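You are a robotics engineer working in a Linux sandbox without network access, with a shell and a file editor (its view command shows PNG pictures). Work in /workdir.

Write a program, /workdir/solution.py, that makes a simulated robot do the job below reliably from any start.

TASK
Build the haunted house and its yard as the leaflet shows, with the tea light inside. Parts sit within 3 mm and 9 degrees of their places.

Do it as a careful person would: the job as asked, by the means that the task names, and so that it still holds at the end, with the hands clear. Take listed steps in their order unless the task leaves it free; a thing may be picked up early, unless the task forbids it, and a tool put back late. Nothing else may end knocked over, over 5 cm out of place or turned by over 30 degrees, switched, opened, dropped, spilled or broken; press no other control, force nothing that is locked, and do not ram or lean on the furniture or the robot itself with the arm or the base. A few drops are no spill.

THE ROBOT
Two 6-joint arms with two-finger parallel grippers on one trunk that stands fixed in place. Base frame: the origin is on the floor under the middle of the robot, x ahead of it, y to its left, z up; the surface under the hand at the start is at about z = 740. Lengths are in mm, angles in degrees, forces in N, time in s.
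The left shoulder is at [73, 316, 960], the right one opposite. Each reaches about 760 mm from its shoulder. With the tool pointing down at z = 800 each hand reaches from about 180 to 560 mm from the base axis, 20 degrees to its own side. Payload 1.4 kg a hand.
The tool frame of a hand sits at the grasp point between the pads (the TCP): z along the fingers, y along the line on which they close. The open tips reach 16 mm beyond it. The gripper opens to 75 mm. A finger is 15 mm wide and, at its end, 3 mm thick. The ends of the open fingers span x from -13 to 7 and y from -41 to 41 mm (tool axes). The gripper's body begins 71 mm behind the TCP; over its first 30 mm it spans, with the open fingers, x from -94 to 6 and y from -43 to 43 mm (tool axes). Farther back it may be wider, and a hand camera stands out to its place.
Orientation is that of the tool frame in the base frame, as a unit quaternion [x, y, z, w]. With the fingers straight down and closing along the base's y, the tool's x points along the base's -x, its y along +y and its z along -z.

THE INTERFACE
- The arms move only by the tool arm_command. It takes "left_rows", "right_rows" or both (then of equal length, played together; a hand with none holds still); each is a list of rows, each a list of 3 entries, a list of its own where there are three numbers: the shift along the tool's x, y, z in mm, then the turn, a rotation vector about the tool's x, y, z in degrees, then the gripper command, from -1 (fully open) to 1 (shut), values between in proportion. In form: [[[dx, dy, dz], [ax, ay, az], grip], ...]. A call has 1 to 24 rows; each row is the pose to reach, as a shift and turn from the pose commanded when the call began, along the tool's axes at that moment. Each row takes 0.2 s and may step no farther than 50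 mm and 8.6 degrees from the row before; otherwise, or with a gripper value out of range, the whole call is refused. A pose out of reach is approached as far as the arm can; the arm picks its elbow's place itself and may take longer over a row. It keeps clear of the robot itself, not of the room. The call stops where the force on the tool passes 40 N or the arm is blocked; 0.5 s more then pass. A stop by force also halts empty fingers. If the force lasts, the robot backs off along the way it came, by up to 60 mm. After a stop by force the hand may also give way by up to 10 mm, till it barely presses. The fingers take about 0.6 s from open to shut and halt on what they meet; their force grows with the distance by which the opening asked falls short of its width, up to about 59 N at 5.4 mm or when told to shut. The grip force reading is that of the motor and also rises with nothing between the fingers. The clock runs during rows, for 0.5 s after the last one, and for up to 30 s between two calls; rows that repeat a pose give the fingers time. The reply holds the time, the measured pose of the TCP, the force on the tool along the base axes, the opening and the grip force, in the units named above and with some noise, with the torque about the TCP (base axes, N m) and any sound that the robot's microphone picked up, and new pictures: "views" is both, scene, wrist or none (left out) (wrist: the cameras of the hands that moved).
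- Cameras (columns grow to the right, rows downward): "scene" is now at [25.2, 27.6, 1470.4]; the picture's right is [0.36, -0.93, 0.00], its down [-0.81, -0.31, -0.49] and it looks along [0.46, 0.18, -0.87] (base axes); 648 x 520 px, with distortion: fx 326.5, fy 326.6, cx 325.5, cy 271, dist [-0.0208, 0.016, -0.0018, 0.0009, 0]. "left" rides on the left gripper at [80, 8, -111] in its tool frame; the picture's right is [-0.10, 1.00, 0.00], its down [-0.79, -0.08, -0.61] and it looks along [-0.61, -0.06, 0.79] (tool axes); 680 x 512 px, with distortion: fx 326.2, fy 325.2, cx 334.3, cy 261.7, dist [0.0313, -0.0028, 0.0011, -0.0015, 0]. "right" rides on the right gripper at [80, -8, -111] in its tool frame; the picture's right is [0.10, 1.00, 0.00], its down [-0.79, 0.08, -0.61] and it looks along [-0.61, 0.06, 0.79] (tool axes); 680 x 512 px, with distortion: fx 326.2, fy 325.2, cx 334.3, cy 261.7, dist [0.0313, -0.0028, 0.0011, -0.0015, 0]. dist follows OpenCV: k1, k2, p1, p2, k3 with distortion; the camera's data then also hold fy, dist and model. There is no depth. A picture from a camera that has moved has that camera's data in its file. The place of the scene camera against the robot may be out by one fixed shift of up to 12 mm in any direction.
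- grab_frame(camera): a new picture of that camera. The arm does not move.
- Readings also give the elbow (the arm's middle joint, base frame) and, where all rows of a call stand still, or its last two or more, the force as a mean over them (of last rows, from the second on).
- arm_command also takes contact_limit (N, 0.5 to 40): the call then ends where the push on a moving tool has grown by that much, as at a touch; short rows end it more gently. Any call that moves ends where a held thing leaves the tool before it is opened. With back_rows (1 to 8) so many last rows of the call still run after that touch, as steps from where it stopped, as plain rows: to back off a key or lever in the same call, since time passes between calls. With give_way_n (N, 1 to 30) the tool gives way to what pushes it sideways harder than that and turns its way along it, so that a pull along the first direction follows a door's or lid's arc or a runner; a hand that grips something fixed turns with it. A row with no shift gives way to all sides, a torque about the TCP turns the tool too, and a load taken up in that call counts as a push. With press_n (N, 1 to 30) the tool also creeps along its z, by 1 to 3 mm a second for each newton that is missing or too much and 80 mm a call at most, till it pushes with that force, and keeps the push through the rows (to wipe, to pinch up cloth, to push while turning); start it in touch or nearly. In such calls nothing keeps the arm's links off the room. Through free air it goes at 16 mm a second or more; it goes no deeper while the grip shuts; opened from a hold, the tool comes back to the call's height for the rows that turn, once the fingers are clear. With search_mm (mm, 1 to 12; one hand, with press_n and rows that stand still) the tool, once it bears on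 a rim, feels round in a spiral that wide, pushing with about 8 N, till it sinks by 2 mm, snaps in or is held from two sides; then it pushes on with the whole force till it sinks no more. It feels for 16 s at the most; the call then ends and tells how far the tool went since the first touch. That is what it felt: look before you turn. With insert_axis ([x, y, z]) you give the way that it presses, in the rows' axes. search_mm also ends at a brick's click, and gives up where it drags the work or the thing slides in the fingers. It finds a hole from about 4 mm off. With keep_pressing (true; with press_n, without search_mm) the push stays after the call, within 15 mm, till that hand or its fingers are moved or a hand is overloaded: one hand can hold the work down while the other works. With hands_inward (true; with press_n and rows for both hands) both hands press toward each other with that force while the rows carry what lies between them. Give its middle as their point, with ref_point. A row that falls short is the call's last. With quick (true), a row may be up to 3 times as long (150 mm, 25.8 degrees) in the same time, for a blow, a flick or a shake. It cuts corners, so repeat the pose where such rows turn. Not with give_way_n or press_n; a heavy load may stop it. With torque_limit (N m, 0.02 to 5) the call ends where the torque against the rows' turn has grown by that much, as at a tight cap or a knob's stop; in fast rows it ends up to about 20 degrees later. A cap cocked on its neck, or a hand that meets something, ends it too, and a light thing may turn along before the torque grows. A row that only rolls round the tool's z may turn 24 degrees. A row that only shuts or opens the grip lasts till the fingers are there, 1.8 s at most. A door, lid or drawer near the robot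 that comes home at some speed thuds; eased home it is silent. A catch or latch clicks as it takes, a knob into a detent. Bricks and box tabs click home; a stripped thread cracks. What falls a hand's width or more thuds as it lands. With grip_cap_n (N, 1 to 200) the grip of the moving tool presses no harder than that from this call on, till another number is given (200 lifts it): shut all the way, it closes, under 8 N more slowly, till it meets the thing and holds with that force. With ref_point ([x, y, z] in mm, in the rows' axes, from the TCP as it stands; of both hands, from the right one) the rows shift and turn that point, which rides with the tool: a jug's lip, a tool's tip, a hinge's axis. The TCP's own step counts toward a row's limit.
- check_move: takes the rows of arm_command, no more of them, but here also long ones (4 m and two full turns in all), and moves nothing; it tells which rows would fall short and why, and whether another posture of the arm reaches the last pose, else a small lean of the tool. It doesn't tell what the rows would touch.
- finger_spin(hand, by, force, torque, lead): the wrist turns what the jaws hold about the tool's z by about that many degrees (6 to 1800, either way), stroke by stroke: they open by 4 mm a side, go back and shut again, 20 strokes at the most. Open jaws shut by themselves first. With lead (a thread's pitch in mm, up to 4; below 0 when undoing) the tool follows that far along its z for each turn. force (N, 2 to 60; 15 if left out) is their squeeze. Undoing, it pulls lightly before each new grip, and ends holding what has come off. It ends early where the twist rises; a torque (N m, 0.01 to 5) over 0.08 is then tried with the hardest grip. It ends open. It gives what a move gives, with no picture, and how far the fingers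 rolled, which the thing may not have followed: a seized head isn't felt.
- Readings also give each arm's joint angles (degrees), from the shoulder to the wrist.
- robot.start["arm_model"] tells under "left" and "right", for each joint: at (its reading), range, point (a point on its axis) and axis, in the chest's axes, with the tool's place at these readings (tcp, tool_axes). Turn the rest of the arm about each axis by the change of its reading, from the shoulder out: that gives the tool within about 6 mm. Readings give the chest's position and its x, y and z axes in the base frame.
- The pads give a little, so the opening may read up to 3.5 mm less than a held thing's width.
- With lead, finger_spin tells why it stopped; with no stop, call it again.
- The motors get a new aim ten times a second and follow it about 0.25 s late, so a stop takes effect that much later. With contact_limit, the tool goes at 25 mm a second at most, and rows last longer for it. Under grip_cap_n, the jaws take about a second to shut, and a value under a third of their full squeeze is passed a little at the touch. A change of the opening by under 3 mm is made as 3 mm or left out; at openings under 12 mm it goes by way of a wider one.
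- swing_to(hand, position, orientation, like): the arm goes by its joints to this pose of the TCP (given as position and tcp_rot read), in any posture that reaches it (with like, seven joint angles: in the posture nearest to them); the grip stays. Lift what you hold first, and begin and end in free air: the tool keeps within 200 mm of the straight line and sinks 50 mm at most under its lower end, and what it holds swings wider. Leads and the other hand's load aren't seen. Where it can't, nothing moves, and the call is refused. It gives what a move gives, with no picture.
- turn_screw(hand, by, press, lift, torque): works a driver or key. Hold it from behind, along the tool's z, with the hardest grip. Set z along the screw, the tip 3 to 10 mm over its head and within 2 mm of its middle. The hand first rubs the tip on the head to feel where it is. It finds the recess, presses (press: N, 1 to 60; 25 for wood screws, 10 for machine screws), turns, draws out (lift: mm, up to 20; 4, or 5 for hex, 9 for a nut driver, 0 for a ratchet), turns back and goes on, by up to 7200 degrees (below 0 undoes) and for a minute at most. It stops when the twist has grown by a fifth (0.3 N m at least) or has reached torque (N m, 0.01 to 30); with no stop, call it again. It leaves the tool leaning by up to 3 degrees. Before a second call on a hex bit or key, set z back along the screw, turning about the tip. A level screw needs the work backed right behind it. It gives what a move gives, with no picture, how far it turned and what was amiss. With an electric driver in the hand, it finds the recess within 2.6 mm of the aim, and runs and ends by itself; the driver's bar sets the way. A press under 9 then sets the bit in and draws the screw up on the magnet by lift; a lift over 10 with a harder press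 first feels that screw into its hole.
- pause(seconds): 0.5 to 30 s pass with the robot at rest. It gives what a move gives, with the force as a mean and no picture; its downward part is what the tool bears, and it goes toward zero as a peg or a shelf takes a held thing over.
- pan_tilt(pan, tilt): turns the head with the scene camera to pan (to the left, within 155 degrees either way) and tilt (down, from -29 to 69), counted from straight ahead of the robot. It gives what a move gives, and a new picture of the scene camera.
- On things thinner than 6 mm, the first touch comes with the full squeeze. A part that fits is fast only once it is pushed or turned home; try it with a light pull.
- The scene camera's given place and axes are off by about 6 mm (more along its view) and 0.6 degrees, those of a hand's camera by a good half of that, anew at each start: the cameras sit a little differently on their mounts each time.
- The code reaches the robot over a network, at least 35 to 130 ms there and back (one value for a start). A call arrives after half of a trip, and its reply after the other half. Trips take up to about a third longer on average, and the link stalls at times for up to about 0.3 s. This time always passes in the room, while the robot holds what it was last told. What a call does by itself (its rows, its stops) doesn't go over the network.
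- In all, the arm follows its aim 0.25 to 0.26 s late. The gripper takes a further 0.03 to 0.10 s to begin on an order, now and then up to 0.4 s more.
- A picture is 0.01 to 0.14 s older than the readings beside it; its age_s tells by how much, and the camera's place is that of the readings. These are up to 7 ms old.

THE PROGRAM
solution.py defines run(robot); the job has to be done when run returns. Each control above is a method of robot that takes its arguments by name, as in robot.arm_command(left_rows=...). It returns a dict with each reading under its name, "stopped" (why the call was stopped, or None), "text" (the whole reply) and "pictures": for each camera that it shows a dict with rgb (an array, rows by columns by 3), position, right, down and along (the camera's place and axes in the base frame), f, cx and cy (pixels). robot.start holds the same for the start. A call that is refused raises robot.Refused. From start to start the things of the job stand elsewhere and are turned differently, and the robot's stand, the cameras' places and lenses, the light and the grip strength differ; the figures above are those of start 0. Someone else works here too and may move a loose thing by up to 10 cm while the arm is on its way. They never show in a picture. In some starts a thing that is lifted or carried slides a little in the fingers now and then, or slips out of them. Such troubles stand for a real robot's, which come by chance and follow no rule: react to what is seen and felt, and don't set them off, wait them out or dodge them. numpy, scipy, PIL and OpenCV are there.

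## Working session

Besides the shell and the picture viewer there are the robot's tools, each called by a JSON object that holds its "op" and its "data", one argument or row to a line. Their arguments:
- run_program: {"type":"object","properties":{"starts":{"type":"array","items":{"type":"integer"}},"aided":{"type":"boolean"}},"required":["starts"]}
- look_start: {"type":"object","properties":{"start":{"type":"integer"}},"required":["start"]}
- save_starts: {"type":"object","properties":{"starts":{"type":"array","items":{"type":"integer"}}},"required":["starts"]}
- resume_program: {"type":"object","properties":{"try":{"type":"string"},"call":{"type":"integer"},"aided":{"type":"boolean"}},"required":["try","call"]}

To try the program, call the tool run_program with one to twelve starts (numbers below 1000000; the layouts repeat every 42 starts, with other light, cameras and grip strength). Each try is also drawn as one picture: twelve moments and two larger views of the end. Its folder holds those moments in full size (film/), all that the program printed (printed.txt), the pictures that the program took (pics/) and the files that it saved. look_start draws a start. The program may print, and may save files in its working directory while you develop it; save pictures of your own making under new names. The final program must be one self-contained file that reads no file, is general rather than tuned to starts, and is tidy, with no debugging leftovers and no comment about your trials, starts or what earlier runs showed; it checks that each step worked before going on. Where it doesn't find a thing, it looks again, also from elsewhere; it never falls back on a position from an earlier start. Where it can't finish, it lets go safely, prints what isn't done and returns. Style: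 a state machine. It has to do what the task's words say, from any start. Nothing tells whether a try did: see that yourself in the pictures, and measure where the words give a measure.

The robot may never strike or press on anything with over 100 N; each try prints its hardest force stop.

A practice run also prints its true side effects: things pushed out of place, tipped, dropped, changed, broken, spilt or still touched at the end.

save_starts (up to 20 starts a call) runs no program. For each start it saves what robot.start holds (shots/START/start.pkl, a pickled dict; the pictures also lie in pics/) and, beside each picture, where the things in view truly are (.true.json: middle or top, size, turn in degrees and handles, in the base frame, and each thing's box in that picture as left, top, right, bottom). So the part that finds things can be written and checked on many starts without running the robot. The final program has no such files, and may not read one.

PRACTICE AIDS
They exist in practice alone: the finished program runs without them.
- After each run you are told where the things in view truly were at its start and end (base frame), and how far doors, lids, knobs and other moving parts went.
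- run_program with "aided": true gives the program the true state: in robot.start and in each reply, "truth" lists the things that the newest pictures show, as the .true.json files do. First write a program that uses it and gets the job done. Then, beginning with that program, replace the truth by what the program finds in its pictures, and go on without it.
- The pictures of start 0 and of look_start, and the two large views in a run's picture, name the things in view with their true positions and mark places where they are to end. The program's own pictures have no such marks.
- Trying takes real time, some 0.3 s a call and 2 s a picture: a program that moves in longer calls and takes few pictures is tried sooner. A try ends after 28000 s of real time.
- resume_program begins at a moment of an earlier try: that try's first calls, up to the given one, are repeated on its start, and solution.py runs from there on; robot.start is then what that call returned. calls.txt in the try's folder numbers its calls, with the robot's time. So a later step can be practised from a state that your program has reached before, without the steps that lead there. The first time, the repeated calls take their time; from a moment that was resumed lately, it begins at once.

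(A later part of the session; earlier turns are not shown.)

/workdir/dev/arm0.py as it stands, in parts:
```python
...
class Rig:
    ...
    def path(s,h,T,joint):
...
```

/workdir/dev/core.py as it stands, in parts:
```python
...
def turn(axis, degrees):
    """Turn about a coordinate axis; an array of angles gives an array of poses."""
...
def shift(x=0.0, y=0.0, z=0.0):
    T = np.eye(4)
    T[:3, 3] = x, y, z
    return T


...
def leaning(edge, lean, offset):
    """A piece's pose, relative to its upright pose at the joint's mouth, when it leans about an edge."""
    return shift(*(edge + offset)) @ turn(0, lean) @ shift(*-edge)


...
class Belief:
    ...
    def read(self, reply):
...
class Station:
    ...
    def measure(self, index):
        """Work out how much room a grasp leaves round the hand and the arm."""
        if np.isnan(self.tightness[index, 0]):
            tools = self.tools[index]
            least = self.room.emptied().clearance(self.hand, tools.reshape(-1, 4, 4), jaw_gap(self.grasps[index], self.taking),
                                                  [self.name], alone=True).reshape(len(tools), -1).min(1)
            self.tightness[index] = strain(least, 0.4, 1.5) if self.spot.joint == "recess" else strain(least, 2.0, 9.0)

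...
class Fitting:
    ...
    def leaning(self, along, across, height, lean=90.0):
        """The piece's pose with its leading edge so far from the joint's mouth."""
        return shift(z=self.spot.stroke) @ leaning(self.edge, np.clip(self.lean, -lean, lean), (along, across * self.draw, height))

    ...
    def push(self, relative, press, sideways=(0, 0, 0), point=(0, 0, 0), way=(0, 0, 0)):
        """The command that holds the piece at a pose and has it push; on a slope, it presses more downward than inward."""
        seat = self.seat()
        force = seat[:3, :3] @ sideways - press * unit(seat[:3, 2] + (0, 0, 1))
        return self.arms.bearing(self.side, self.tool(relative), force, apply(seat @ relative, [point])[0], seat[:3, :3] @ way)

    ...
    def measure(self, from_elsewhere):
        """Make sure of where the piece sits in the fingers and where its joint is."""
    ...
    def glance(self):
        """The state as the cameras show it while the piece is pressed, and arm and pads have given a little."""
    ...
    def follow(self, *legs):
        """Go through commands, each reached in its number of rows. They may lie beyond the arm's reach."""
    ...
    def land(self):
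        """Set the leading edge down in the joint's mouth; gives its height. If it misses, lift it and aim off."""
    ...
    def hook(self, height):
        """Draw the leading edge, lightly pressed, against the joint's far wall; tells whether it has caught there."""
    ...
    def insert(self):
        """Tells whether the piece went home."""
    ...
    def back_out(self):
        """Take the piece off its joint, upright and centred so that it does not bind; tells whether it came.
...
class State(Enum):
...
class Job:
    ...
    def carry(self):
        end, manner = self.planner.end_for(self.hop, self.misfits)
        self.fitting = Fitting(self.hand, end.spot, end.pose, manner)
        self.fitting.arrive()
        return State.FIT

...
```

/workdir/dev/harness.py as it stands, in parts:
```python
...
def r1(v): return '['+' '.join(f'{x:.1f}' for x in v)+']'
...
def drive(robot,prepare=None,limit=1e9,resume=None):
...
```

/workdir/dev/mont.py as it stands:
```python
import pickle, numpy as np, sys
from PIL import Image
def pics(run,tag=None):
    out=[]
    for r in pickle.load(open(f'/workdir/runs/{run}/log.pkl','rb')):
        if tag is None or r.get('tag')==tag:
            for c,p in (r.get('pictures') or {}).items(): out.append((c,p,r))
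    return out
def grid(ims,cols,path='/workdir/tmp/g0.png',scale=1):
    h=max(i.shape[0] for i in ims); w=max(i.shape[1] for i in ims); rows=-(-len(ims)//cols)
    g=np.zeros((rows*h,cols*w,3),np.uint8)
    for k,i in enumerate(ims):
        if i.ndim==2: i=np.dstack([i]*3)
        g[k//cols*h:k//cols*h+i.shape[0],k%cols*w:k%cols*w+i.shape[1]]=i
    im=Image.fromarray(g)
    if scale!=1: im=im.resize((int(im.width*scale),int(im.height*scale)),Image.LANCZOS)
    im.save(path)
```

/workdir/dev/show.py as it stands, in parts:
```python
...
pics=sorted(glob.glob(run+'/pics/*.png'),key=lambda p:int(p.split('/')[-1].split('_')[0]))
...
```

```bash
cd /workdir/dev; ./lg 032_start435 -ml | cut -c1-175
```

```text
0#0 CARRY ghost cpu 1
827#501 l travel<gox26 lag [0.7 2.0 -2.2] w 2.9
827#501 FIT ghost cpu 2
831#502 r travel<post_watcherx15 lag [-1.0 -0.7 -1.8] w 13.1
834#505 l slide<hoverx2 lag [2.0 1.5 -1.3] w 2.9 state [0.6 -2.0 10.3 15.5 -0.0 -0.3] edge [0.5 1.9 2.0]
834#506 l slide<settlex2 lag [2.4 0.4 1.0] w 2.9 state [0.4 2.8 13.3 16.0 -0.0 -0.1] edge [0.4 -2.9 5.1]
836#507 l slide<landx5 lag [-0.9 1.6 -4.6] w 2.9 state [1.1 0.6 7.6 15.8 -0.4 0.1] edge [1.1 -0.7 -0.6]
836#509 GLANCE land ghost aim [0.0 -2.0] read [1.0 -0.6 -0.6] seen [0.6 -1.0 -0.7] state [0.6 1.0 7.5 15.7 -0.4 -0.1]
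839#510 l follow<hookx10 lag [-13.1 3.3 -10.2] w 2.9 state [-1.2 -0.4 6.9 16.3 -0.1 0.6] edge [-1.2 0.3 -1.4]
839#512 GLANCE hook ghost aim [0.0 -2.0] read [-1.3 0.0 -1.4] seen [-0.2 -0.4 -0.9] state [-0.3 0.3 7.4 16.6 -0.2 1.1]
843#513 l follow<rightx12 lag [-4.5 4.7 -15.7] w 2.9 state [2.2 0.2 7.9 -0.1 -1.0 0.2] edge [2.2 -0.2 0.2]
843#515 GLANCE press_home ghost aim [0.0 -2.0] read [2.0 -0.0 0.2] seen [1.0 -0.9 0.3] state [1.0 0.9 8.0 -0.1 -0.8 0.8]
847#516 l follow<wigglex13 lag [-5.1 5.3 -10.8] w 2.9 state [0.6 1.0 7.9 0.0 -0.6 0.9] edge [0.6 -1.0 0.2]
847#518 GLANCE press_home ghost aim [0.0 -2.0] read [0.6 -0.9 0.2] seen [0.6 -1.2 0.2] state [0.6 1.2 7.9 0.2 -0.2 1.2]
851#519 l follow<wigglex13 lag [-5.9 5.1 -10.6] w 2.9 state [0.2 2.4 7.8 0.5 -0.6 1.1] edge [0.3 -2.4 0.1]
851#521 GLANCE press_home ghost aim [0.0 -2.0] read [0.2 -2.3 0.1] seen [0.3 -2.8 0.3] state [0.3 2.8 8.1 0.5 -0.3 1.2]
851#521 INSERT ghost left slot manner -1 FAIL 20s
853#522 l slide<risex4 lag [2.5 0.6 0.8] w 2.9 state [1.1 1.6 22.6 0.6 -0.8 1.1] edge [1.2 -1.6 14.9]
853#522 drawn ghost True
855#523 l slide<back_outx7 lag [-0.1 -0.1 -0.5] w 2.9 state [-0.3 2.9 23.2 16.3 -0.2 -0.1] edge [-0.3 -2.9 14.9]
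857#526 l slide<hoverx2 lag [1.1 -0.0 -1.6] w 2.9 state [-0.5 -1.4 10.7 15.4 0.1 -0.3] edge [-0.5 1.4 2.5]
858#527 l slide<settlex2 lag [0.5 -0.2 -1.3] w 2.9 state [-0.7 -0.6 10.6 15.3 0.1 0.2] edge [-0.7 0.5 2.4]
859#528 l slide<settlex2 lag [1.5 -0.3 0.3] w 2.9 state [0.2 2.2 12.1 16.0 -0.1 0.2] edge [0.2 -2.3 3.8]
860#529 l slide<landx4 lag [-0.9 0.5 -4.0] w 2.9 state [0.7 0.8 7.5 16.2 -0.2 -0.1] edge [0.7 -0.8 -0.8]
860#531 GLANCE land ghost aim [0.0 -2.0] read [0.5 -0.8 -0.8] seen [0.5 -0.8 -0.8] state [0.5 0.7 7.4 16.3 -0.0 0.3]
863#532 l follow<hookx10 lag [-13.1 3.6 -10.3] w 2.9 state [-1.3 -0.6 6.8 16.6 0.3 0.4] edge [-1.3 0.5 -1.5]
863#534 GLANCE hook ghost aim [0.0 -2.0] read [-1.3 0.1 -1.5] seen [-0.9 -0.2 -0.8] state [-0.9 0.1 7.5 16.8 0.3 0.6]
867#535 l follow<rightx12 lag [-4.3 4.6 -15.6] w 2.9 state [1.8 -0.1 7.7 -0.3 -0.8 0.2] edge [1.8 0.1 0.0]
867#537 GLANCE press_home ghost aim [0.0 -2.0] read [1.7 0.3 0.0] seen [0.5 0.1 0.4] state [0.5 -0.1 8.1 -0.8 -0.6 0.2]
871#538 l follow<wigglex13 lag [-3.8 5.5 -10.7] w 2.9 state [1.1 0.1 7.8 -0.2 -0.7 0.9] edge [1.2 -0.1 0.1]
871#540 GLANCE press_home ghost aim [0.0 -2.0] read [1.1 -0.1 0.1] seen [0.1 0.1 0.5] state [0.1 -0.1 8.2 -1.0 -0.5 0.8]
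875#541 l follow<wigglex13 lag [-5.8 5.0 -10.5] w 2.9 state [0.4 3.1 7.9 0.4 -0.5 1.0] edge [0.4 -3.1 0.2]
875#543 GLANCE press_home ghost aim [0.0 -2.0] read [0.2 -3.2 0.2] seen [0.2 -3.2 0.3] state [0.2 3.2 8.0 0.4 -0.3 0.9]
875#543 INSERT ghost left slot manner -1 FAIL 20s
877#544 l slide<risex4 lag [1.9 0.6 0.8] w 2.9 state [0.7 3.4 22.6 0.5 -0.7 0.9] edge [0.7 -3.4 14.9]
877#544 drawn ghost True
879#545 l slide<back_outx7 lag [0.2 0.7 -0.3] w 2.9 state [0.8 2.0 22.8 16.0 -0.1 -0.1] edge [0.8 -2.1 14.6]
881#546 r travel<post_watcherx6 lag [2.4 0.0 -0.0] w 13.1
883#549 l slide<hoverx2 lag [0.3 0.6 -2.2] w 2.9 state [0.0 -0.0 11.9 15.9 0.0 0.0] edge [0.0 -0.1 3.7]
884#550 l slide<settlex2 lag [1.0 -0.5 -0.7] w 2.9 state [0.2 0.7 11.3 15.8 0.0 -0.1] edge [0.2 -0.8 3.0]
886#551 l slide<landx4 lag [-0.3 1.4 -4.1] w 2.9 state [1.3 -0.0 7.3 15.7 -0.3 -0.2] edge [1.3 -0.0 -1.0]
886#553 GLANCE land ghost aim [0.0 -2.0] read [1.1 -0.2 -1.0] seen [1.1 0.1 -0.7] state [1.1 -0.1 7.5 15.5 -0.7 -0.4]
889#554 l follow<hookx10 lag [-12.1 3.5 -11.7] w 2.9 state [0.1 -2.7 7.8 15.6 -0.4 0.0] edge [0.1 2.6 -0.4]
889#556 GLANCE hook ghost aim [0.0 -2.0] read [-0.0 2.2 -0.4] seen [-0.2 1.4 0.2] state [-0.2 -1.4 8.4 15.9 -0.6 -0.1]
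893#557 l follow<rightx12 lag [-3.1 5.0 -15.8] w 3.2 state [1.2 -0.6 8.0 -0.3 -0.8 0.5] edge [1.2 0.6 0.4]
893#559 GLANCE press_home ghost aim [0.0 -2.0] read [1.2 0.5 0.4] seen [1.0 1.2 0.1] state [1.0 -1.2 7.8 -0.7 -1.1 0.5]
897#560 l follow<wigglex13 lag [-3.6 5.6 -11.1] w 2.9 state [0.9 0.2 7.8 -0.6 -0.7 0.8] edge [0.9 -0.2 0.1]
897#562 GLANCE press_home ghost aim [0.0 -2.0] read [1.0 -0.2 0.2] seen [1.0 0.5 -0.0] state [1.0 -0.5 7.7 -1.0 -1.1 0.6]
901#563 l follow<wigglex13 lag [-5.6 5.8 -10.9] w 2.9 state [0.7 3.6 7.9 0.8 -0.7 1.0] edge [0.8 -3.6 0.2]
901#565 GLANCE press_home ghost aim [0.0 -2.0] read [0.8 -3.5 0.2] seen [0.5 -3.2 0.2] state [0.5 3.2 8.0 0.7 -0.6 0.8]
901#565 INSERT ghost left slot manner -1 FAIL 19s
903#566 l slide<risex4 lag [2.3 -0.3 1.9] w 2.9 state [1.4 2.8 21.5 0.8 -0.9 0.8] edge [1.4 -2.8 13.8]
903#566 drawn ghost True
905#567 l slide<back_outx7 lag [-0.3 -0.4 -0.8] w 2.9 state [-1.0 3.2 23.4 16.1 -0.4 0.2] edge [-1.0 -3.3 15.1]
905#567 PRINT fit: the ghost does not go in
905#567 FINISH ghost cpu 16
906#568 l slide<set_downx3 lag [-1.0 0.3 -2.7] w 2.9
907#569 l relax<let_gox2 lag [0.2 0.4 -0.1] w 2.9
908#570 l jaws<let_gox2 lag [0.3 0.5 -0.1] w 13.1
910#571 l slide<withdrawx7 lag [0.1 1.0 0.5] w 13.1
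915#572 l travel<parkx21 lag [-1.3 1.2 0.2] w 13.1
920#573 r travel<parkx21 lag [-1.5 -2.3 3.3] w 13.1
920#573 PRINT Not done: ghost, left fence, right fence
920#573 end rss 187 cpu 17.082876487
```

```bash
cd /workdir; cat > solution.py <<'E'
import sys; sys.path.insert(0,'/workdir/dev')
from harness import *
def prep(J):
    J.hand.watched_from=[]
    J.carry(); F=J.fitting; STATE[0]=State.FIT
    def steps(self):
        pull = np.array([0, 1.3 * self.draw, 0])
        self.follow((self.push(self.leaning(0, 0.3, -2.5), 2.2, pull, self.edge), 2)); self.glance()
        for lean,k in ((12,.85),(8,.7),(5,.6),(3,.5)):
            self.follow((self.push(self.leaning(0, 0.3, -3.5, lean), 2.5, pull*k, self.edge), 2)); self.glance()
        self.follow((self.push(np.eye(4), self.press), 4))
    def var(p1,p2,p3=0,depth=-4,press=2.7):
        def right(self):
            pull = np.array([0, self.draw, 0])
            self.follow((self.push(self.leaning(0, 0.3, -2.5), 2.2, pull*p1, self.edge), 2),
                    (self.push(self.leaning(0, 0.3, depth, 3.0), press, pull*p2, self.edge), 6), (self.push(np.eye(4), self.press, pull*p3), 4))
        return right
    V={'steps':steps,'1.3/1.3':var(1.3,1.3),'2/2':var(2,2),'2/2/.7':var(2,2,.7),'.6/.3':var(.6,.3)}
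    for rep in range(2):
      for k,f in V.items():
        F.measure(False)
        h=F.land()
        if h is None or not F.hook(h): print(k,'no hook')
        else:
            f(F); print(k,r1(F.glance()))
        F.back_out()
    return State.FINISH
def run(robot):
    drive(robot, prep, 860, '/workdir/runs/031_start435/ck_0499.pkl')
E
```

```text
(no output)
```

{"op": "resume_program", "data": {
  "try": "031_start435",
  "call": 499
}}

```text
start 435: the program ran to its end; ended at 1005 s after 188 calls; force stops 0; side effects: none; picture: runs/033_start435/film.png
truly, at the start (base frame, mm): yard base middle [389.0, 51.0, 746.0], turned -88.0 degrees; side wall middle [382.0, 417.0, 783.0], turned -93.0 degrees; side wall middle [375.0, 281.0, 783.0], turned -93.0 degrees; window gable middle [535.0, 273.0, 805.0], turned -93.0 degrees; door gable middle [542.0, 409.0, 805.0], turned -93.0 degrees; chimney ridge middle [316.0, 407.0, 775.0], turned -93.0 degrees; bat cutout middle [310.0, 273.0, 765.0], turned -93.0 degrees; forked tree middle [456.0, 405.0, 800.0], turned -93.0 degrees; tall tree middle [450.0, 286.0, 805.0], turned -93.0 degrees; gravestone cutout middle [463.0, -115.0, 768.0], turned -90.0 degrees; gravestone cutout middle [463.0, -250.0, 768.0], turned -90.0 degrees; ghost cutout middle [463.0, -185.0, 777.0], turned -90.0 degrees; yard pumpkin middle [463.0, -318.0, 770.0], turned -90.0 degrees; picket fence middle [533.0, -160.0, 767.0], turned -90.0 degrees; picket fence middle [533.0, -280.0, 767.0], turned -90.0 degrees; roof board middle [377.0, -90.0, 763.0], turned -165.0 degrees
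truly, at the end (base frame, mm): yard base middle [385.0, 50.0, 746.0], turned -87.0 degrees; side wall middle [423.0, 130.0, 783.0], turned 3.0 degrees; side wall middle [428.0, 46.0, 783.0], turned 3.0 degrees; window gable middle [467.0, 90.0, 806.0], turned -87.0 degrees; door gable middle [383.0, 85.0, 806.0], turned -87.0 degrees; chimney ridge middle [416.0, 87.0, 875.0], turned 3.0 degrees; bat cutout middle [363.0, 84.0, 880.0], turned -84.0 degrees; forked tree middle [444.0, -21.0, 800.0], turned -87.0 degrees; tall tree middle [444.0, -21.0, 813.0], turned 3.0 degrees; gravestone cutout middle [370.0, 1.0, 768.0], turned -87.0 degrees; gravestone cutout middle [372.0, -42.0, 768.0], turned -87.0 degrees; ghost cutout middle [290.0, 133.0, 754.0], turned -91.0 degrees; yard pumpkin middle [328.0, 25.0, 770.0], turned -87.0 degrees; picket fence middle [532.0, -160.0, 767.0], turned -90.0 degrees; picket fence middle [533.0, -280.0, 767.0], turned -90.0 degrees; roof board middle [427.0, 47.0, 848.0], turned -87.0 degrees
steps [0.1 0.7 8.1 0.2 -1.0 0.1]
1.3/1.3 [0.2 0.0 7.8 -0.2 -0.9 0.7]
2/2 [1.2 0.2 7.7 -0.4 -1.0 0.4]
2/2/.7 [1.1 0.4 7.8 0.2 -0.8 0.6]
.6/.3 [1.4 0.6 7.7 0.0 -0.7 0.3]
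steps [0.8 -0.1 7.7 -0.3 -0.8 0.4]
1.3/1.3 [1.0 -0.0 7.7 -0.2 -0.8 0.2]
2/2 no hook
2/2/.7 no hook
.6/.3 no hook
1005 Not done: ghost, left fence, right fence
```

```bash
cd /workdir/dev; ./lg 033_start435 500 600 -ml | cut -c1-175 | grep -v 'settle\|hover\|drawn\|rise\|back_out'; ./lg 033_start435 600 700 | cut -c1-150
```

```text
827#501 l travel<gox26 lag [1.7 2.4 -2.3] w 2.9
831#502 r travel<post_watcherx14 lag [-2.5 -0.0 -3.2] w 13.1
837#509 l slide<landx4 lag [-0.3 1.1 -3.9] w 2.9 state [0.6 0.1 7.3 15.8 -0.0 -0.3] edge [0.6 -0.2 -1.0]
837#511 GLANCE land ghost aim [0.0 -2.0] read [0.8 -0.9 -1.0] seen [0.2 -0.0 -0.8] state [0.2 -0.0 7.4 15.6 -0.2 -0.4]
840#512 l follow<hookx10 lag [-13.0 3.8 -10.6] w 2.9 state [-1.5 0.0 7.0 16.3 0.5 -0.0] edge [-1.5 -0.1 -1.3]
840#514 GLANCE hook ghost aim [0.0 -2.0] read [-1.4 -0.9 -1.3] seen [-1.2 0.2 -0.6] state [-1.2 -0.3 7.7 16.4 0.3 -0.2]
842#515 l follow<stepsx2 lag [-15.7 2.5 -10.5] w 2.9 state [-0.8 0.6 6.8 16.3 0.4 -0.3] edge [-0.8 -0.6 -1.4]
842#517 GLANCE steps ghost aim [0.0 -2.0] read [-0.6 -0.4 -1.5] seen [-1.1 -0.0 -0.8] state [-1.1 -0.1 7.5 16.3 0.4 -0.1]
843#518 l follow<stepsx2 lag [-13.6 3.4 -11.6] w 2.9 state [1.0 -0.3 7.2 12.7 0.0 -0.0] edge [1.0 0.2 -0.9]
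843#520 GLANCE steps ghost aim [0.0 -2.0] read [0.8 0.2 -0.9] seen [-1.0 0.1 -0.5] state [-1.0 -0.2 7.6 12.8 0.1 0.5]
845#521 l follow<stepsx2 lag [-11.0 4.1 -11.1] w 2.9 state [0.5 -0.2 7.2 8.4 -0.2 0.1] edge [0.5 0.1 -0.8]
845#523 GLANCE steps ghost aim [0.0 -2.0] read [0.5 0.2 -0.8] seen [-0.8 0.2 -0.3] state [-0.9 -0.2 7.7 8.5 -0.3 0.2]
846#524 l follow<stepsx2 lag [-9.4 4.1 -11.2] w 2.9 state [0.5 -0.2 7.6 5.4 -0.3 0.1] edge [0.6 0.1 -0.3]
846#526 GLANCE steps ghost aim [0.0 -2.0] read [0.6 0.3 -0.3] seen [-1.0 0.2 -0.1] state [-1.0 -0.2 7.8 5.5 -0.2 0.3]
848#527 l follow<stepsx2 lag [-8.5 3.9 -11.1] w 2.9 state [0.2 0.3 7.6 3.4 -0.2 0.2] edge [0.2 -0.3 -0.2]
848#529 GLANCE steps ghost aim [0.0 -2.0] read [0.2 -0.4 -0.2] seen [-0.9 0.1 -0.1] state [-1.0 -0.1 7.7 3.4 -0.1 0.7]
850#530 l follow<stepsx4 lag [-4.3 5.3 -15.4] w 2.9 state [1.7 1.1 7.8 0.3 -1.0 0.3] edge [1.7 -1.1 0.1]
850#532 GLANCE prep ghost aim [0.0 -2.0] read [1.7 -0.9 0.1] seen [0.1 -0.7 0.4] state [0.1 0.7 8.1 0.2 -1.0 0.1]
858#539 l slide<landx4 lag [-1.0 0.7 -3.9] w 2.9 state [0.9 0.5 7.0 16.0 -0.3 -0.1] edge [0.9 -0.6 -1.2]
858#541 GLANCE land ghost aim [0.0 -2.0] read [0.9 -0.4 -1.2] seen [0.7 0.0 -0.7] state [0.7 -0.1 7.6 15.9 -0.5 -0.3]
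862#542 l follow<hookx10 lag [-13.4 3.1 -10.3] w 2.9 state [-1.5 -0.2 6.6 16.6 0.2 0.4] edge [-1.5 0.2 -1.7]
862#544 GLANCE hook ghost aim [0.0 -2.0] read [-1.5 -0.3 -1.7] seen [-0.9 -0.0 -0.8] state [-0.9 -0.0 7.5 16.7 -0.0 0.0]
865#545 l follow<rightx12 lag [-4.1 4.4 -15.2] w 2.9 state [1.2 0.6 7.7 0.2 -0.7 0.4] edge [1.2 -0.6 -0.0]
865#547 GLANCE prep ghost aim [0.0 -2.0] read [1.0 -0.5 -0.0] seen [0.3 -0.0 0.1] state [0.2 0.0 7.8 -0.2 -0.9 0.7]
875#556 l slide<landx4 lag [-1.1 0.1 -3.9] w 2.9 state [0.7 0.3 7.3 15.8 -0.3 -0.2] edge [0.7 -0.4 -1.0]
875#558 GLANCE land ghost aim [0.0 -2.0] read [0.6 -0.4 -1.0] seen [0.6 -0.2 -0.9] state [0.6 0.1 7.4 15.7 -0.3 -0.5]
879#559 l follow<hookx10 lag [-12.7 3.8 -10.5] w 2.9 state [-1.7 -0.9 6.9 16.3 0.5 0.3] edge [-1.7 0.8 -1.4]
879#561 GLANCE hook ghost aim [0.0 -2.0] read [-1.7 0.4 -1.4] seen [-1.0 0.1 -0.6] state [-1.0 -0.2 7.7 16.4 0.3 -0.2]
882#562 l follow<rightx12 lag [-4.2 4.8 -15.8] w 2.9 state [2.2 0.0 8.0 -0.1 -0.9 0.3] edge [2.2 -0.0 0.3]
882#564 GLANCE prep ghost aim [0.0 -2.0] read [2.0 0.1 0.3] seen [1.2 -0.2 0.0] state [1.2 0.2 7.7 -0.4 -1.0 0.4]
893#573 l slide<landx4 lag [-0.0 0.8 -4.0] w 2.9 state [0.7 0.3 7.3 16.3 -0.2 -0.3] edge [0.7 -0.4 -1.0]
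893#575 GLANCE land ghost aim [0.0 -2.0] read [0.4 -0.6 -1.0] seen [0.5 -0.1 -0.9] state [0.5 0.0 7.3 16.1 -0.3 -0.6]
896#576 l follow<hookx10 lag [-13.6 2.4 -10.5] w 2.9 state [-2.1 -0.3 6.8 16.8 0.3 0.0] edge [-2.1 0.2 -1.4]
896#578 GLANCE hook ghost aim [0.0 -2.0] read [-2.1 -0.2 -1.4] seen [-0.6 0.0 -0.9] state [-0.6 -0.1 7.4 16.7 0.2 -0.4]
900#579 l follow<rightx12 lag [-9.0 4.8 -16.4] w 2.9 state [2.1 -0.3 7.7 -0.1 -1.0 0.1] edge [2.1 0.3 -0.0]
900#581 GLANCE prep ghost aim [0.0 -2.0] read [2.1 0.3 0.0] seen [1.2 -0.4 0.1] state [1.1 0.4 7.8 0.2 -0.8 0.6]
910#589 l slide<landx5 lag [-0.7 1.6 -4.6] w 2.9 state [0.7 0.6 7.6 15.8 -0.3 0.0] edge [0.7 -0.7 -0.6]
910#591 GLANCE land ghost aim [0.0 -2.0] read [0.6 -0.8 -0.6] seen [0.7 -0.7 -0.8] state [0.7 0.6 7.5 15.8 -0.4 -0.3]
913#592 l follow<hookx10 lag [-13.0 3.0 -10.0] w 2.9 state [-1.6 -0.7 6.7 16.4 0.3 0.6] edge [-1.6 0.6 -1.6]
913#594 GLANCE hook ghost aim [0.0 -2.0] read [-1.7 0.2 -1.6] seen [-0.2 -0.0 -0.8] state [-0.2 -0.1 7.5 16.4 0.1 -0.1]
917#595 l follow<rightx12 lag [-4.1 4.9 -15.4] w 2.9 state [2.0 0.3 7.7 0.2 -0.7 0.2] edge [2.1 -0.3 -0.0]
917#597 GLANCE prep ghost aim [0.0 -2.0] read [2.0 -0.1 -0.0] seen [1.4 -0.6 0.0] state [1.4 0.6 7.7 0.0 -0.7 0.3]
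925#606 GLANCE land ghost aim [0.0 -2.0] read [0.9 -0.3 -0.9] seen [0.6 -0.3 -0.8] state [0.6 0.3 7.5 16.0 -0.4 -0.4]
928#609 GLANCE hook ghost aim [0.0 -2.0] read [-1.7 0.1 -1.4] seen [-0.7 0.1 -0.6] state [-0.7 -0.2 7.7 16.6 -0.1 0.0]
930#612 GLANCE steps ghost aim [0.0 -2.0] read [-1.2 0.7 -1.7] seen [-0.6 -0.0 -0.7] state [-0.6 -0.1 7.5 16.3 -0.0 0.1]
932#615 GLANCE steps ghost aim [0.0 -2.0] read [0.0 1.4 -1.1] seen [-0.5 0.1 -0.4] state [-0.5 -0.1 7.7 12.9 -0.0 0.0]
933#618 GLANCE steps ghost aim [0.0 -2.0] read [0.1 1.2 -0.5] seen [-0.6 0.0 -0.2] state [-0.6 -0.0 7.8 8.5 -0.1 0.2]
935#621 GLANCE steps ghost aim [0.0 -2.0] read [-0.1 1.1 -0.4] seen [-0.3 0.4 -0.1] state [-0.3 -0.4 7.8 5.3 -0.1 0.4]
936#624 GLANCE steps ghost aim [0.0 -2.0] read [0.2 0.8 0.1] seen [0.1 0.4 0.0] state [0.1 -0.4 7.8 2.8 -0.5 -0.1]
938#627 GLANCE prep ghost aim [0.0 -2.0] read [1.0 -0.0 0.1] seen [0.8 0.1 0.0] state [0.8 -0.1 7.7 -0.3 -0.8 0.4]
940#628 drawn ghost True
947#636 GLANCE land ghost aim [0.0 -2.0] read [0.1 0.3 -1.4] seen [-0.1 0.0 -0.9] state [-0.1 -0.1 7.4 15.7 0.1 -0.5]
950#639 GLANCE hook ghost aim [0.0 -2.0] read [-1.6 0.8 -1.6] seen [-0.8 0.1 -0.6] state [-0.8 -0.2 7.7 16.6 0.3 -0.2]
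954#642 GLANCE prep ghost aim [0.0 -2.0] read [1.6 0.5 0.2] seen [1.0 0.0 0.0] state [1.0 -0.0 7.7 -0.2 -0.8 0.2]
956#643 drawn ghost True
963#652 GLANCE land ghost aim [0.0 -2.0] read [0.6 -0.1 -0.8] seen [0.5 -0.5 -0.6] state [0.5 0.4 7.6 15.5 -0.0 -0.6]
966#655 GLANCE hook ghost aim [0.0 -2.0] read [-1.3 2.1 -0.5] seen [-0.7 1.5 0.3] state [-0.7 -1.6 8.5 15.8 0.1 -0.2]
968#656 drawn ghost True
973#663 GLANCE land ghost aim [0.0 -2.0] read [0.9 -0.9 -0.7] seen [0.8 -0.9 -0.6] state [0.9 0.9 7.7 16.1 -0.2 -0.7]
976#666 GLANCE hook ghost aim [0.0 -2.0] read [-0.5 3.4 -0.5] seen [-0.1 2.9 0.4] state [-0.1 -3.0 8.6 16.1 -0.1 -0.1]
978#667 drawn ghost True
984#676 GLANCE land ghost aim [0.0 -2.0] read [0.6 -0.8 -0.6] seen [0.2 -1.2 -0.5] state [0.2 1.1 7.8 15.9 -0.3 -0.3]
988#679 GLANCE hook ghost aim [0.0 -2.0] read [-0.6 2.8 -0.3] seen [-0.7 1.7 0.7] state [-0.7 -1.8 9.0 16.5 -0.3 -0.3]
990#680 drawn ghost True
991#681 FINISH ghost cpu 34
1005#687 PRINT Not done: ghost, left fence, right fence
1005#687 end rss 188 cpu 34.088467102
```

```bash
cd /workdir/dev; sed -n 1,3p ../runs/033_start435/calls.txt; ls ../runs/033_start435/pics | head -5; python3 show.py 033_start435 513:ghost 514:ghost 528:ghost 529:ghost plain=1
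```

```text
1 2.8 s arm_command
2 6.0 s arm_command
3 6.1 s grab_frame
552_left.json
552_left.png
556_right.json
556_right.png
557_left.jsonTraceback (most recent call last):
  File "/workdir/dev/show.py", line 13, in <module>
    f=[p for p in pics if not p.split('/')[-1].startswith('000')][[int(c[0]) for c in calls if c[-1] in('grab_frame','pan_tilt')].index(n)]
      ~~~~~~~~~~~~~~~~~~~~~~~~~~~~~~~~~~~~~~~~~~~~~~~~~~~~~~~~~~~^^^^^^^^^^^^^^^^^^^^^^^^^^^^^^^^^^^^^^^^^^^^^^^^^^^^^^^^^^^^^^^^^^^^^^^^^^
IndexError: list index out of range
```

View /workdir/tmp/g0.png

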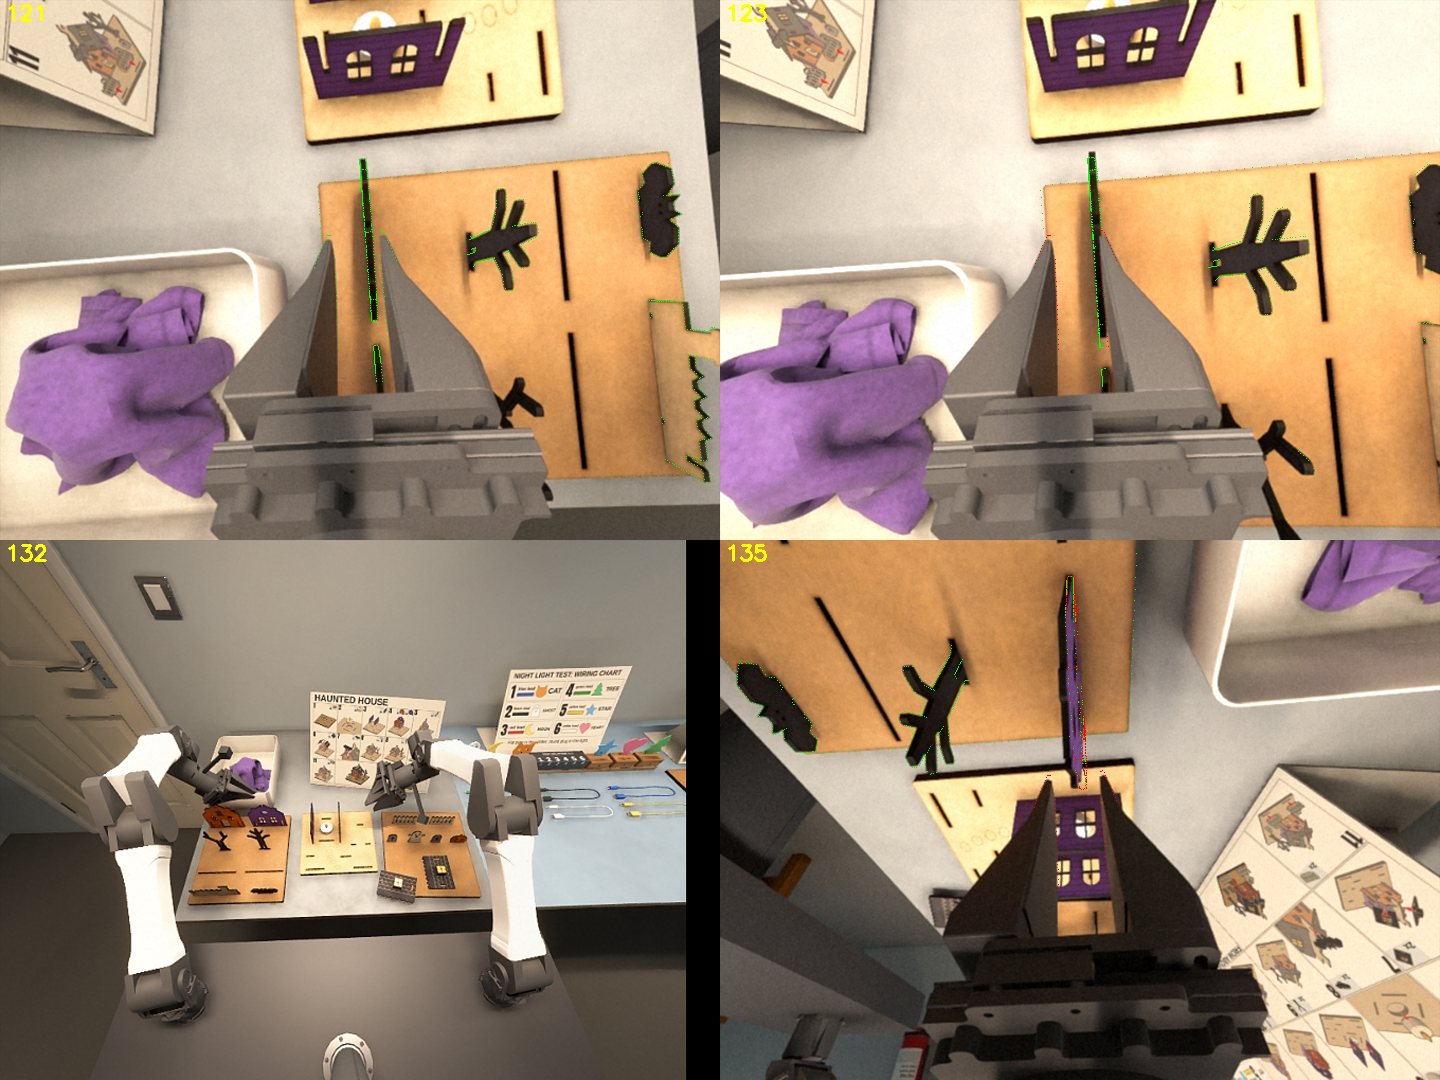

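```bash
cd /workdir/dev; python3 - <<'E'
s=open('show.py').read()
s=s.replace("f=[p for p in pics if not p.split('/')[-1].startswith('000')][[int(c[0]) for c in calls if c[-1] in('grab_frame','pan_tilt')].index(n)]",
"G=[int(c[0]) for c in calls if c[-1] in('grab_frame','pan_tilt')]; f=pics[G.index(n)-len(G)]")
open('show.py','w').write(s)
E
python3 show.py 033_start435 513:ghost 514:ghost 528:ghost 529:ghost plain=1
```

```text
(no output)
```

View /workdir/tmp/g0.png

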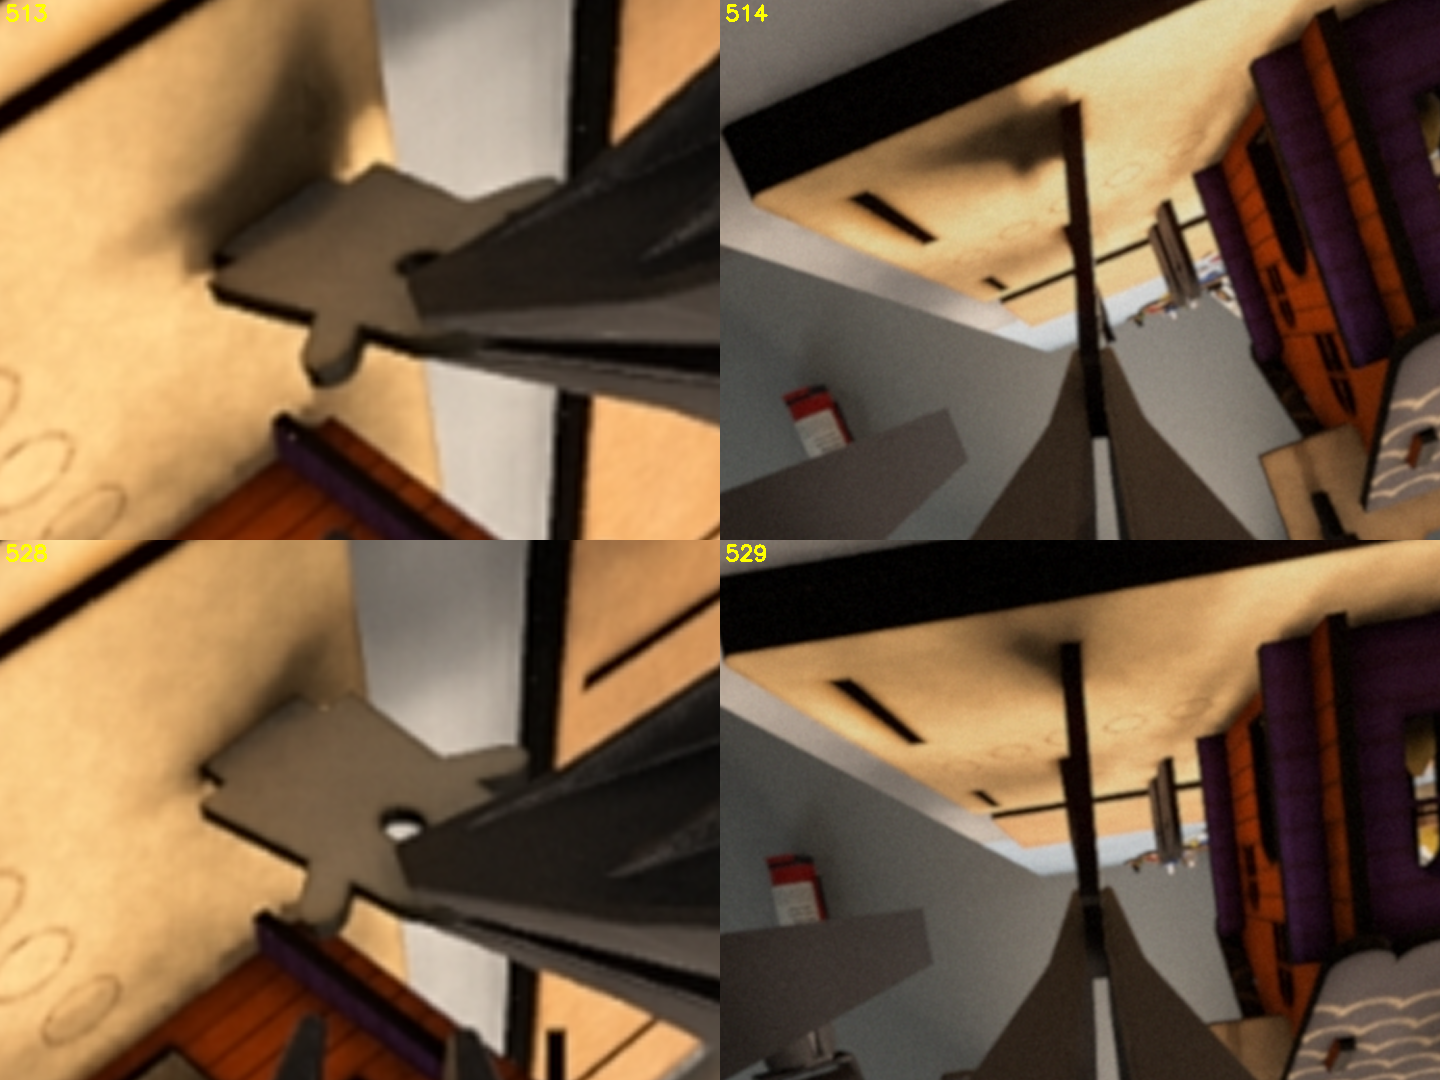

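```bash
cd /workdir; cat > solution.py <<'E'
import sys; sys.path.insert(0,'/workdir/dev')
from harness import *
def prep(J):
    J.hand.watched_from=[]
    J.carry(); F=J.fitting; STATE[0]=State.FIT
    def var(yaws=(0,0),along=0):
        def right(self):
            pull = np.array([0, 1.3*self.draw, 0])
            self.follow((self.push(turn(2,yaws[0])@self.leaning(along, 0.3, -2.5), 2.2, pull, self.edge), 3),
                    (self.push(turn(2,yaws[1])@self.leaning(along, 0.3, -4, 3.0), 2.7, pull/2, self.edge), 6), (self.push(shift(along)@turn(2,yaws[1]/2), self.press), 4))
        return right
    V={'yaw+':var((2,2)),'yaw-':var((-2,-2)),'along-':var(along=-2),'along+':var(along=2),'yaw+-':var((2,-2))}
    for rep in range(2):
      for k,f in V.items():
        F.measure(False)
        h=F.land()
        if h is None or not F.hook(h): print(k,'no hook')
        else:
            f(F); print(k,r1(F.glance()))
        F.back_out()
    return State.END
def run(robot):
    drive(robot, prep, 860, '/workdir/runs/031_start435/ck_0499.pkl')
E
```

```text
(no output)
```

{"op": "resume_program", "data": {
  "try": "031_start435",
  "call": 499
}}

```text
start 435: the program ran to its end; ended at 977 s after 151 calls; force stops 0; side effects: hh ghost is still touched; picture: runs/034_start435/film.png
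truly, at the start (base frame, mm): yard base middle [389.0, 51.0, 746.0], turned -88.0 degrees; side wall middle [382.0, 417.0, 783.0], turned -93.0 degrees; side wall middle [375.0, 281.0, 783.0], turned -93.0 degrees; window gable middle [535.0, 273.0, 805.0], turned -93.0 degrees; door gable middle [542.0, 409.0, 805.0], turned -93.0 degrees; chimney ridge middle [316.0, 407.0, 775.0], turned -93.0 degrees; bat cutout middle [310.0, 273.0, 765.0], turned -93.0 degrees; forked tree middle [456.0, 405.0, 800.0], turned -93.0 degrees; tall tree middle [450.0, 286.0, 805.0], turned -93.0 degrees; gravestone cutout middle [463.0, -115.0, 768.0], turned -90.0 degrees; gravestone cutout middle [463.0, -250.0, 768.0], turned -90.0 degrees; ghost cutout middle [463.0, -185.0, 777.0], turned -90.0 degrees; yard pumpkin middle [463.0, -318.0, 770.0], turned -90.0 degrees; picket fence middle [533.0, -160.0, 767.0], turned -90.0 degrees; picket fence middle [533.0, -280.0, 767.0], turned -90.0 degrees; roof board middle [377.0, -90.0, 763.0], turned -165.0 degrees
truly, at the end (base frame, mm): yard base middle [386.0, 50.0, 746.0], turned -87.0 degrees; side wall middle [424.0, 129.0, 783.0], turned 3.0 degrees; side wall middle [428.0, 45.0, 783.0], turned 3.0 degrees; window gable middle [468.0, 90.0, 806.0], turned -87.0 degrees; door gable middle [384.0, 85.0, 806.0], turned -87.0 degrees; chimney ridge middle [416.0, 87.0, 875.0], turned 3.0 degrees; bat cutout middle [364.0, 84.0, 880.0], turned -89.0 degrees; forked tree middle [444.0, -21.0, 800.0], turned -87.0 degrees; tall tree middle [444.0, -21.0, 813.0], turned 3.0 degrees; gravestone cutout middle [370.0, 1.0, 768.0], turned -87.0 degrees; gravestone cutout middle [373.0, -43.0, 768.0], turned -87.0 degrees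; ghost cutout middle [322.0, 132.0, 799.0], turned -86.0 degrees; yard pumpkin middle [329.0, 25.0, 770.0], turned -87.0 degrees; picket fence middle [532.0, -160.0, 767.0], turned -90.0 degrees; picket fence middle [533.0, -280.0, 767.0], turned -90.0 degrees; roof board middle [428.0, 47.0, 848.0], turned -87.0 degrees
yaw+ [0.9 0.8 7.7 0.1 -0.8 1.7]
yaw- [0.8 -1.2 7.9 -0.2 -0.6 -0.5]
along- no hook
along+ [2.8 0.9 8.0 -0.0 -0.7 0.6]
yaw+- [1.0 1.6 8.0 0.2 -0.3 -0.7]
yaw+ no hook
yaw- [0.8 -1.0 7.8 -0.1 -0.6 -0.6]
along- [0.1 -1.0 7.7 -0.3 -0.7 0.3]
along+ no hook
yaw+- [1.2 0.2 7.5 0.0 -0.3 -1.2]
977 Not done: ghost, left fence, right fence
```

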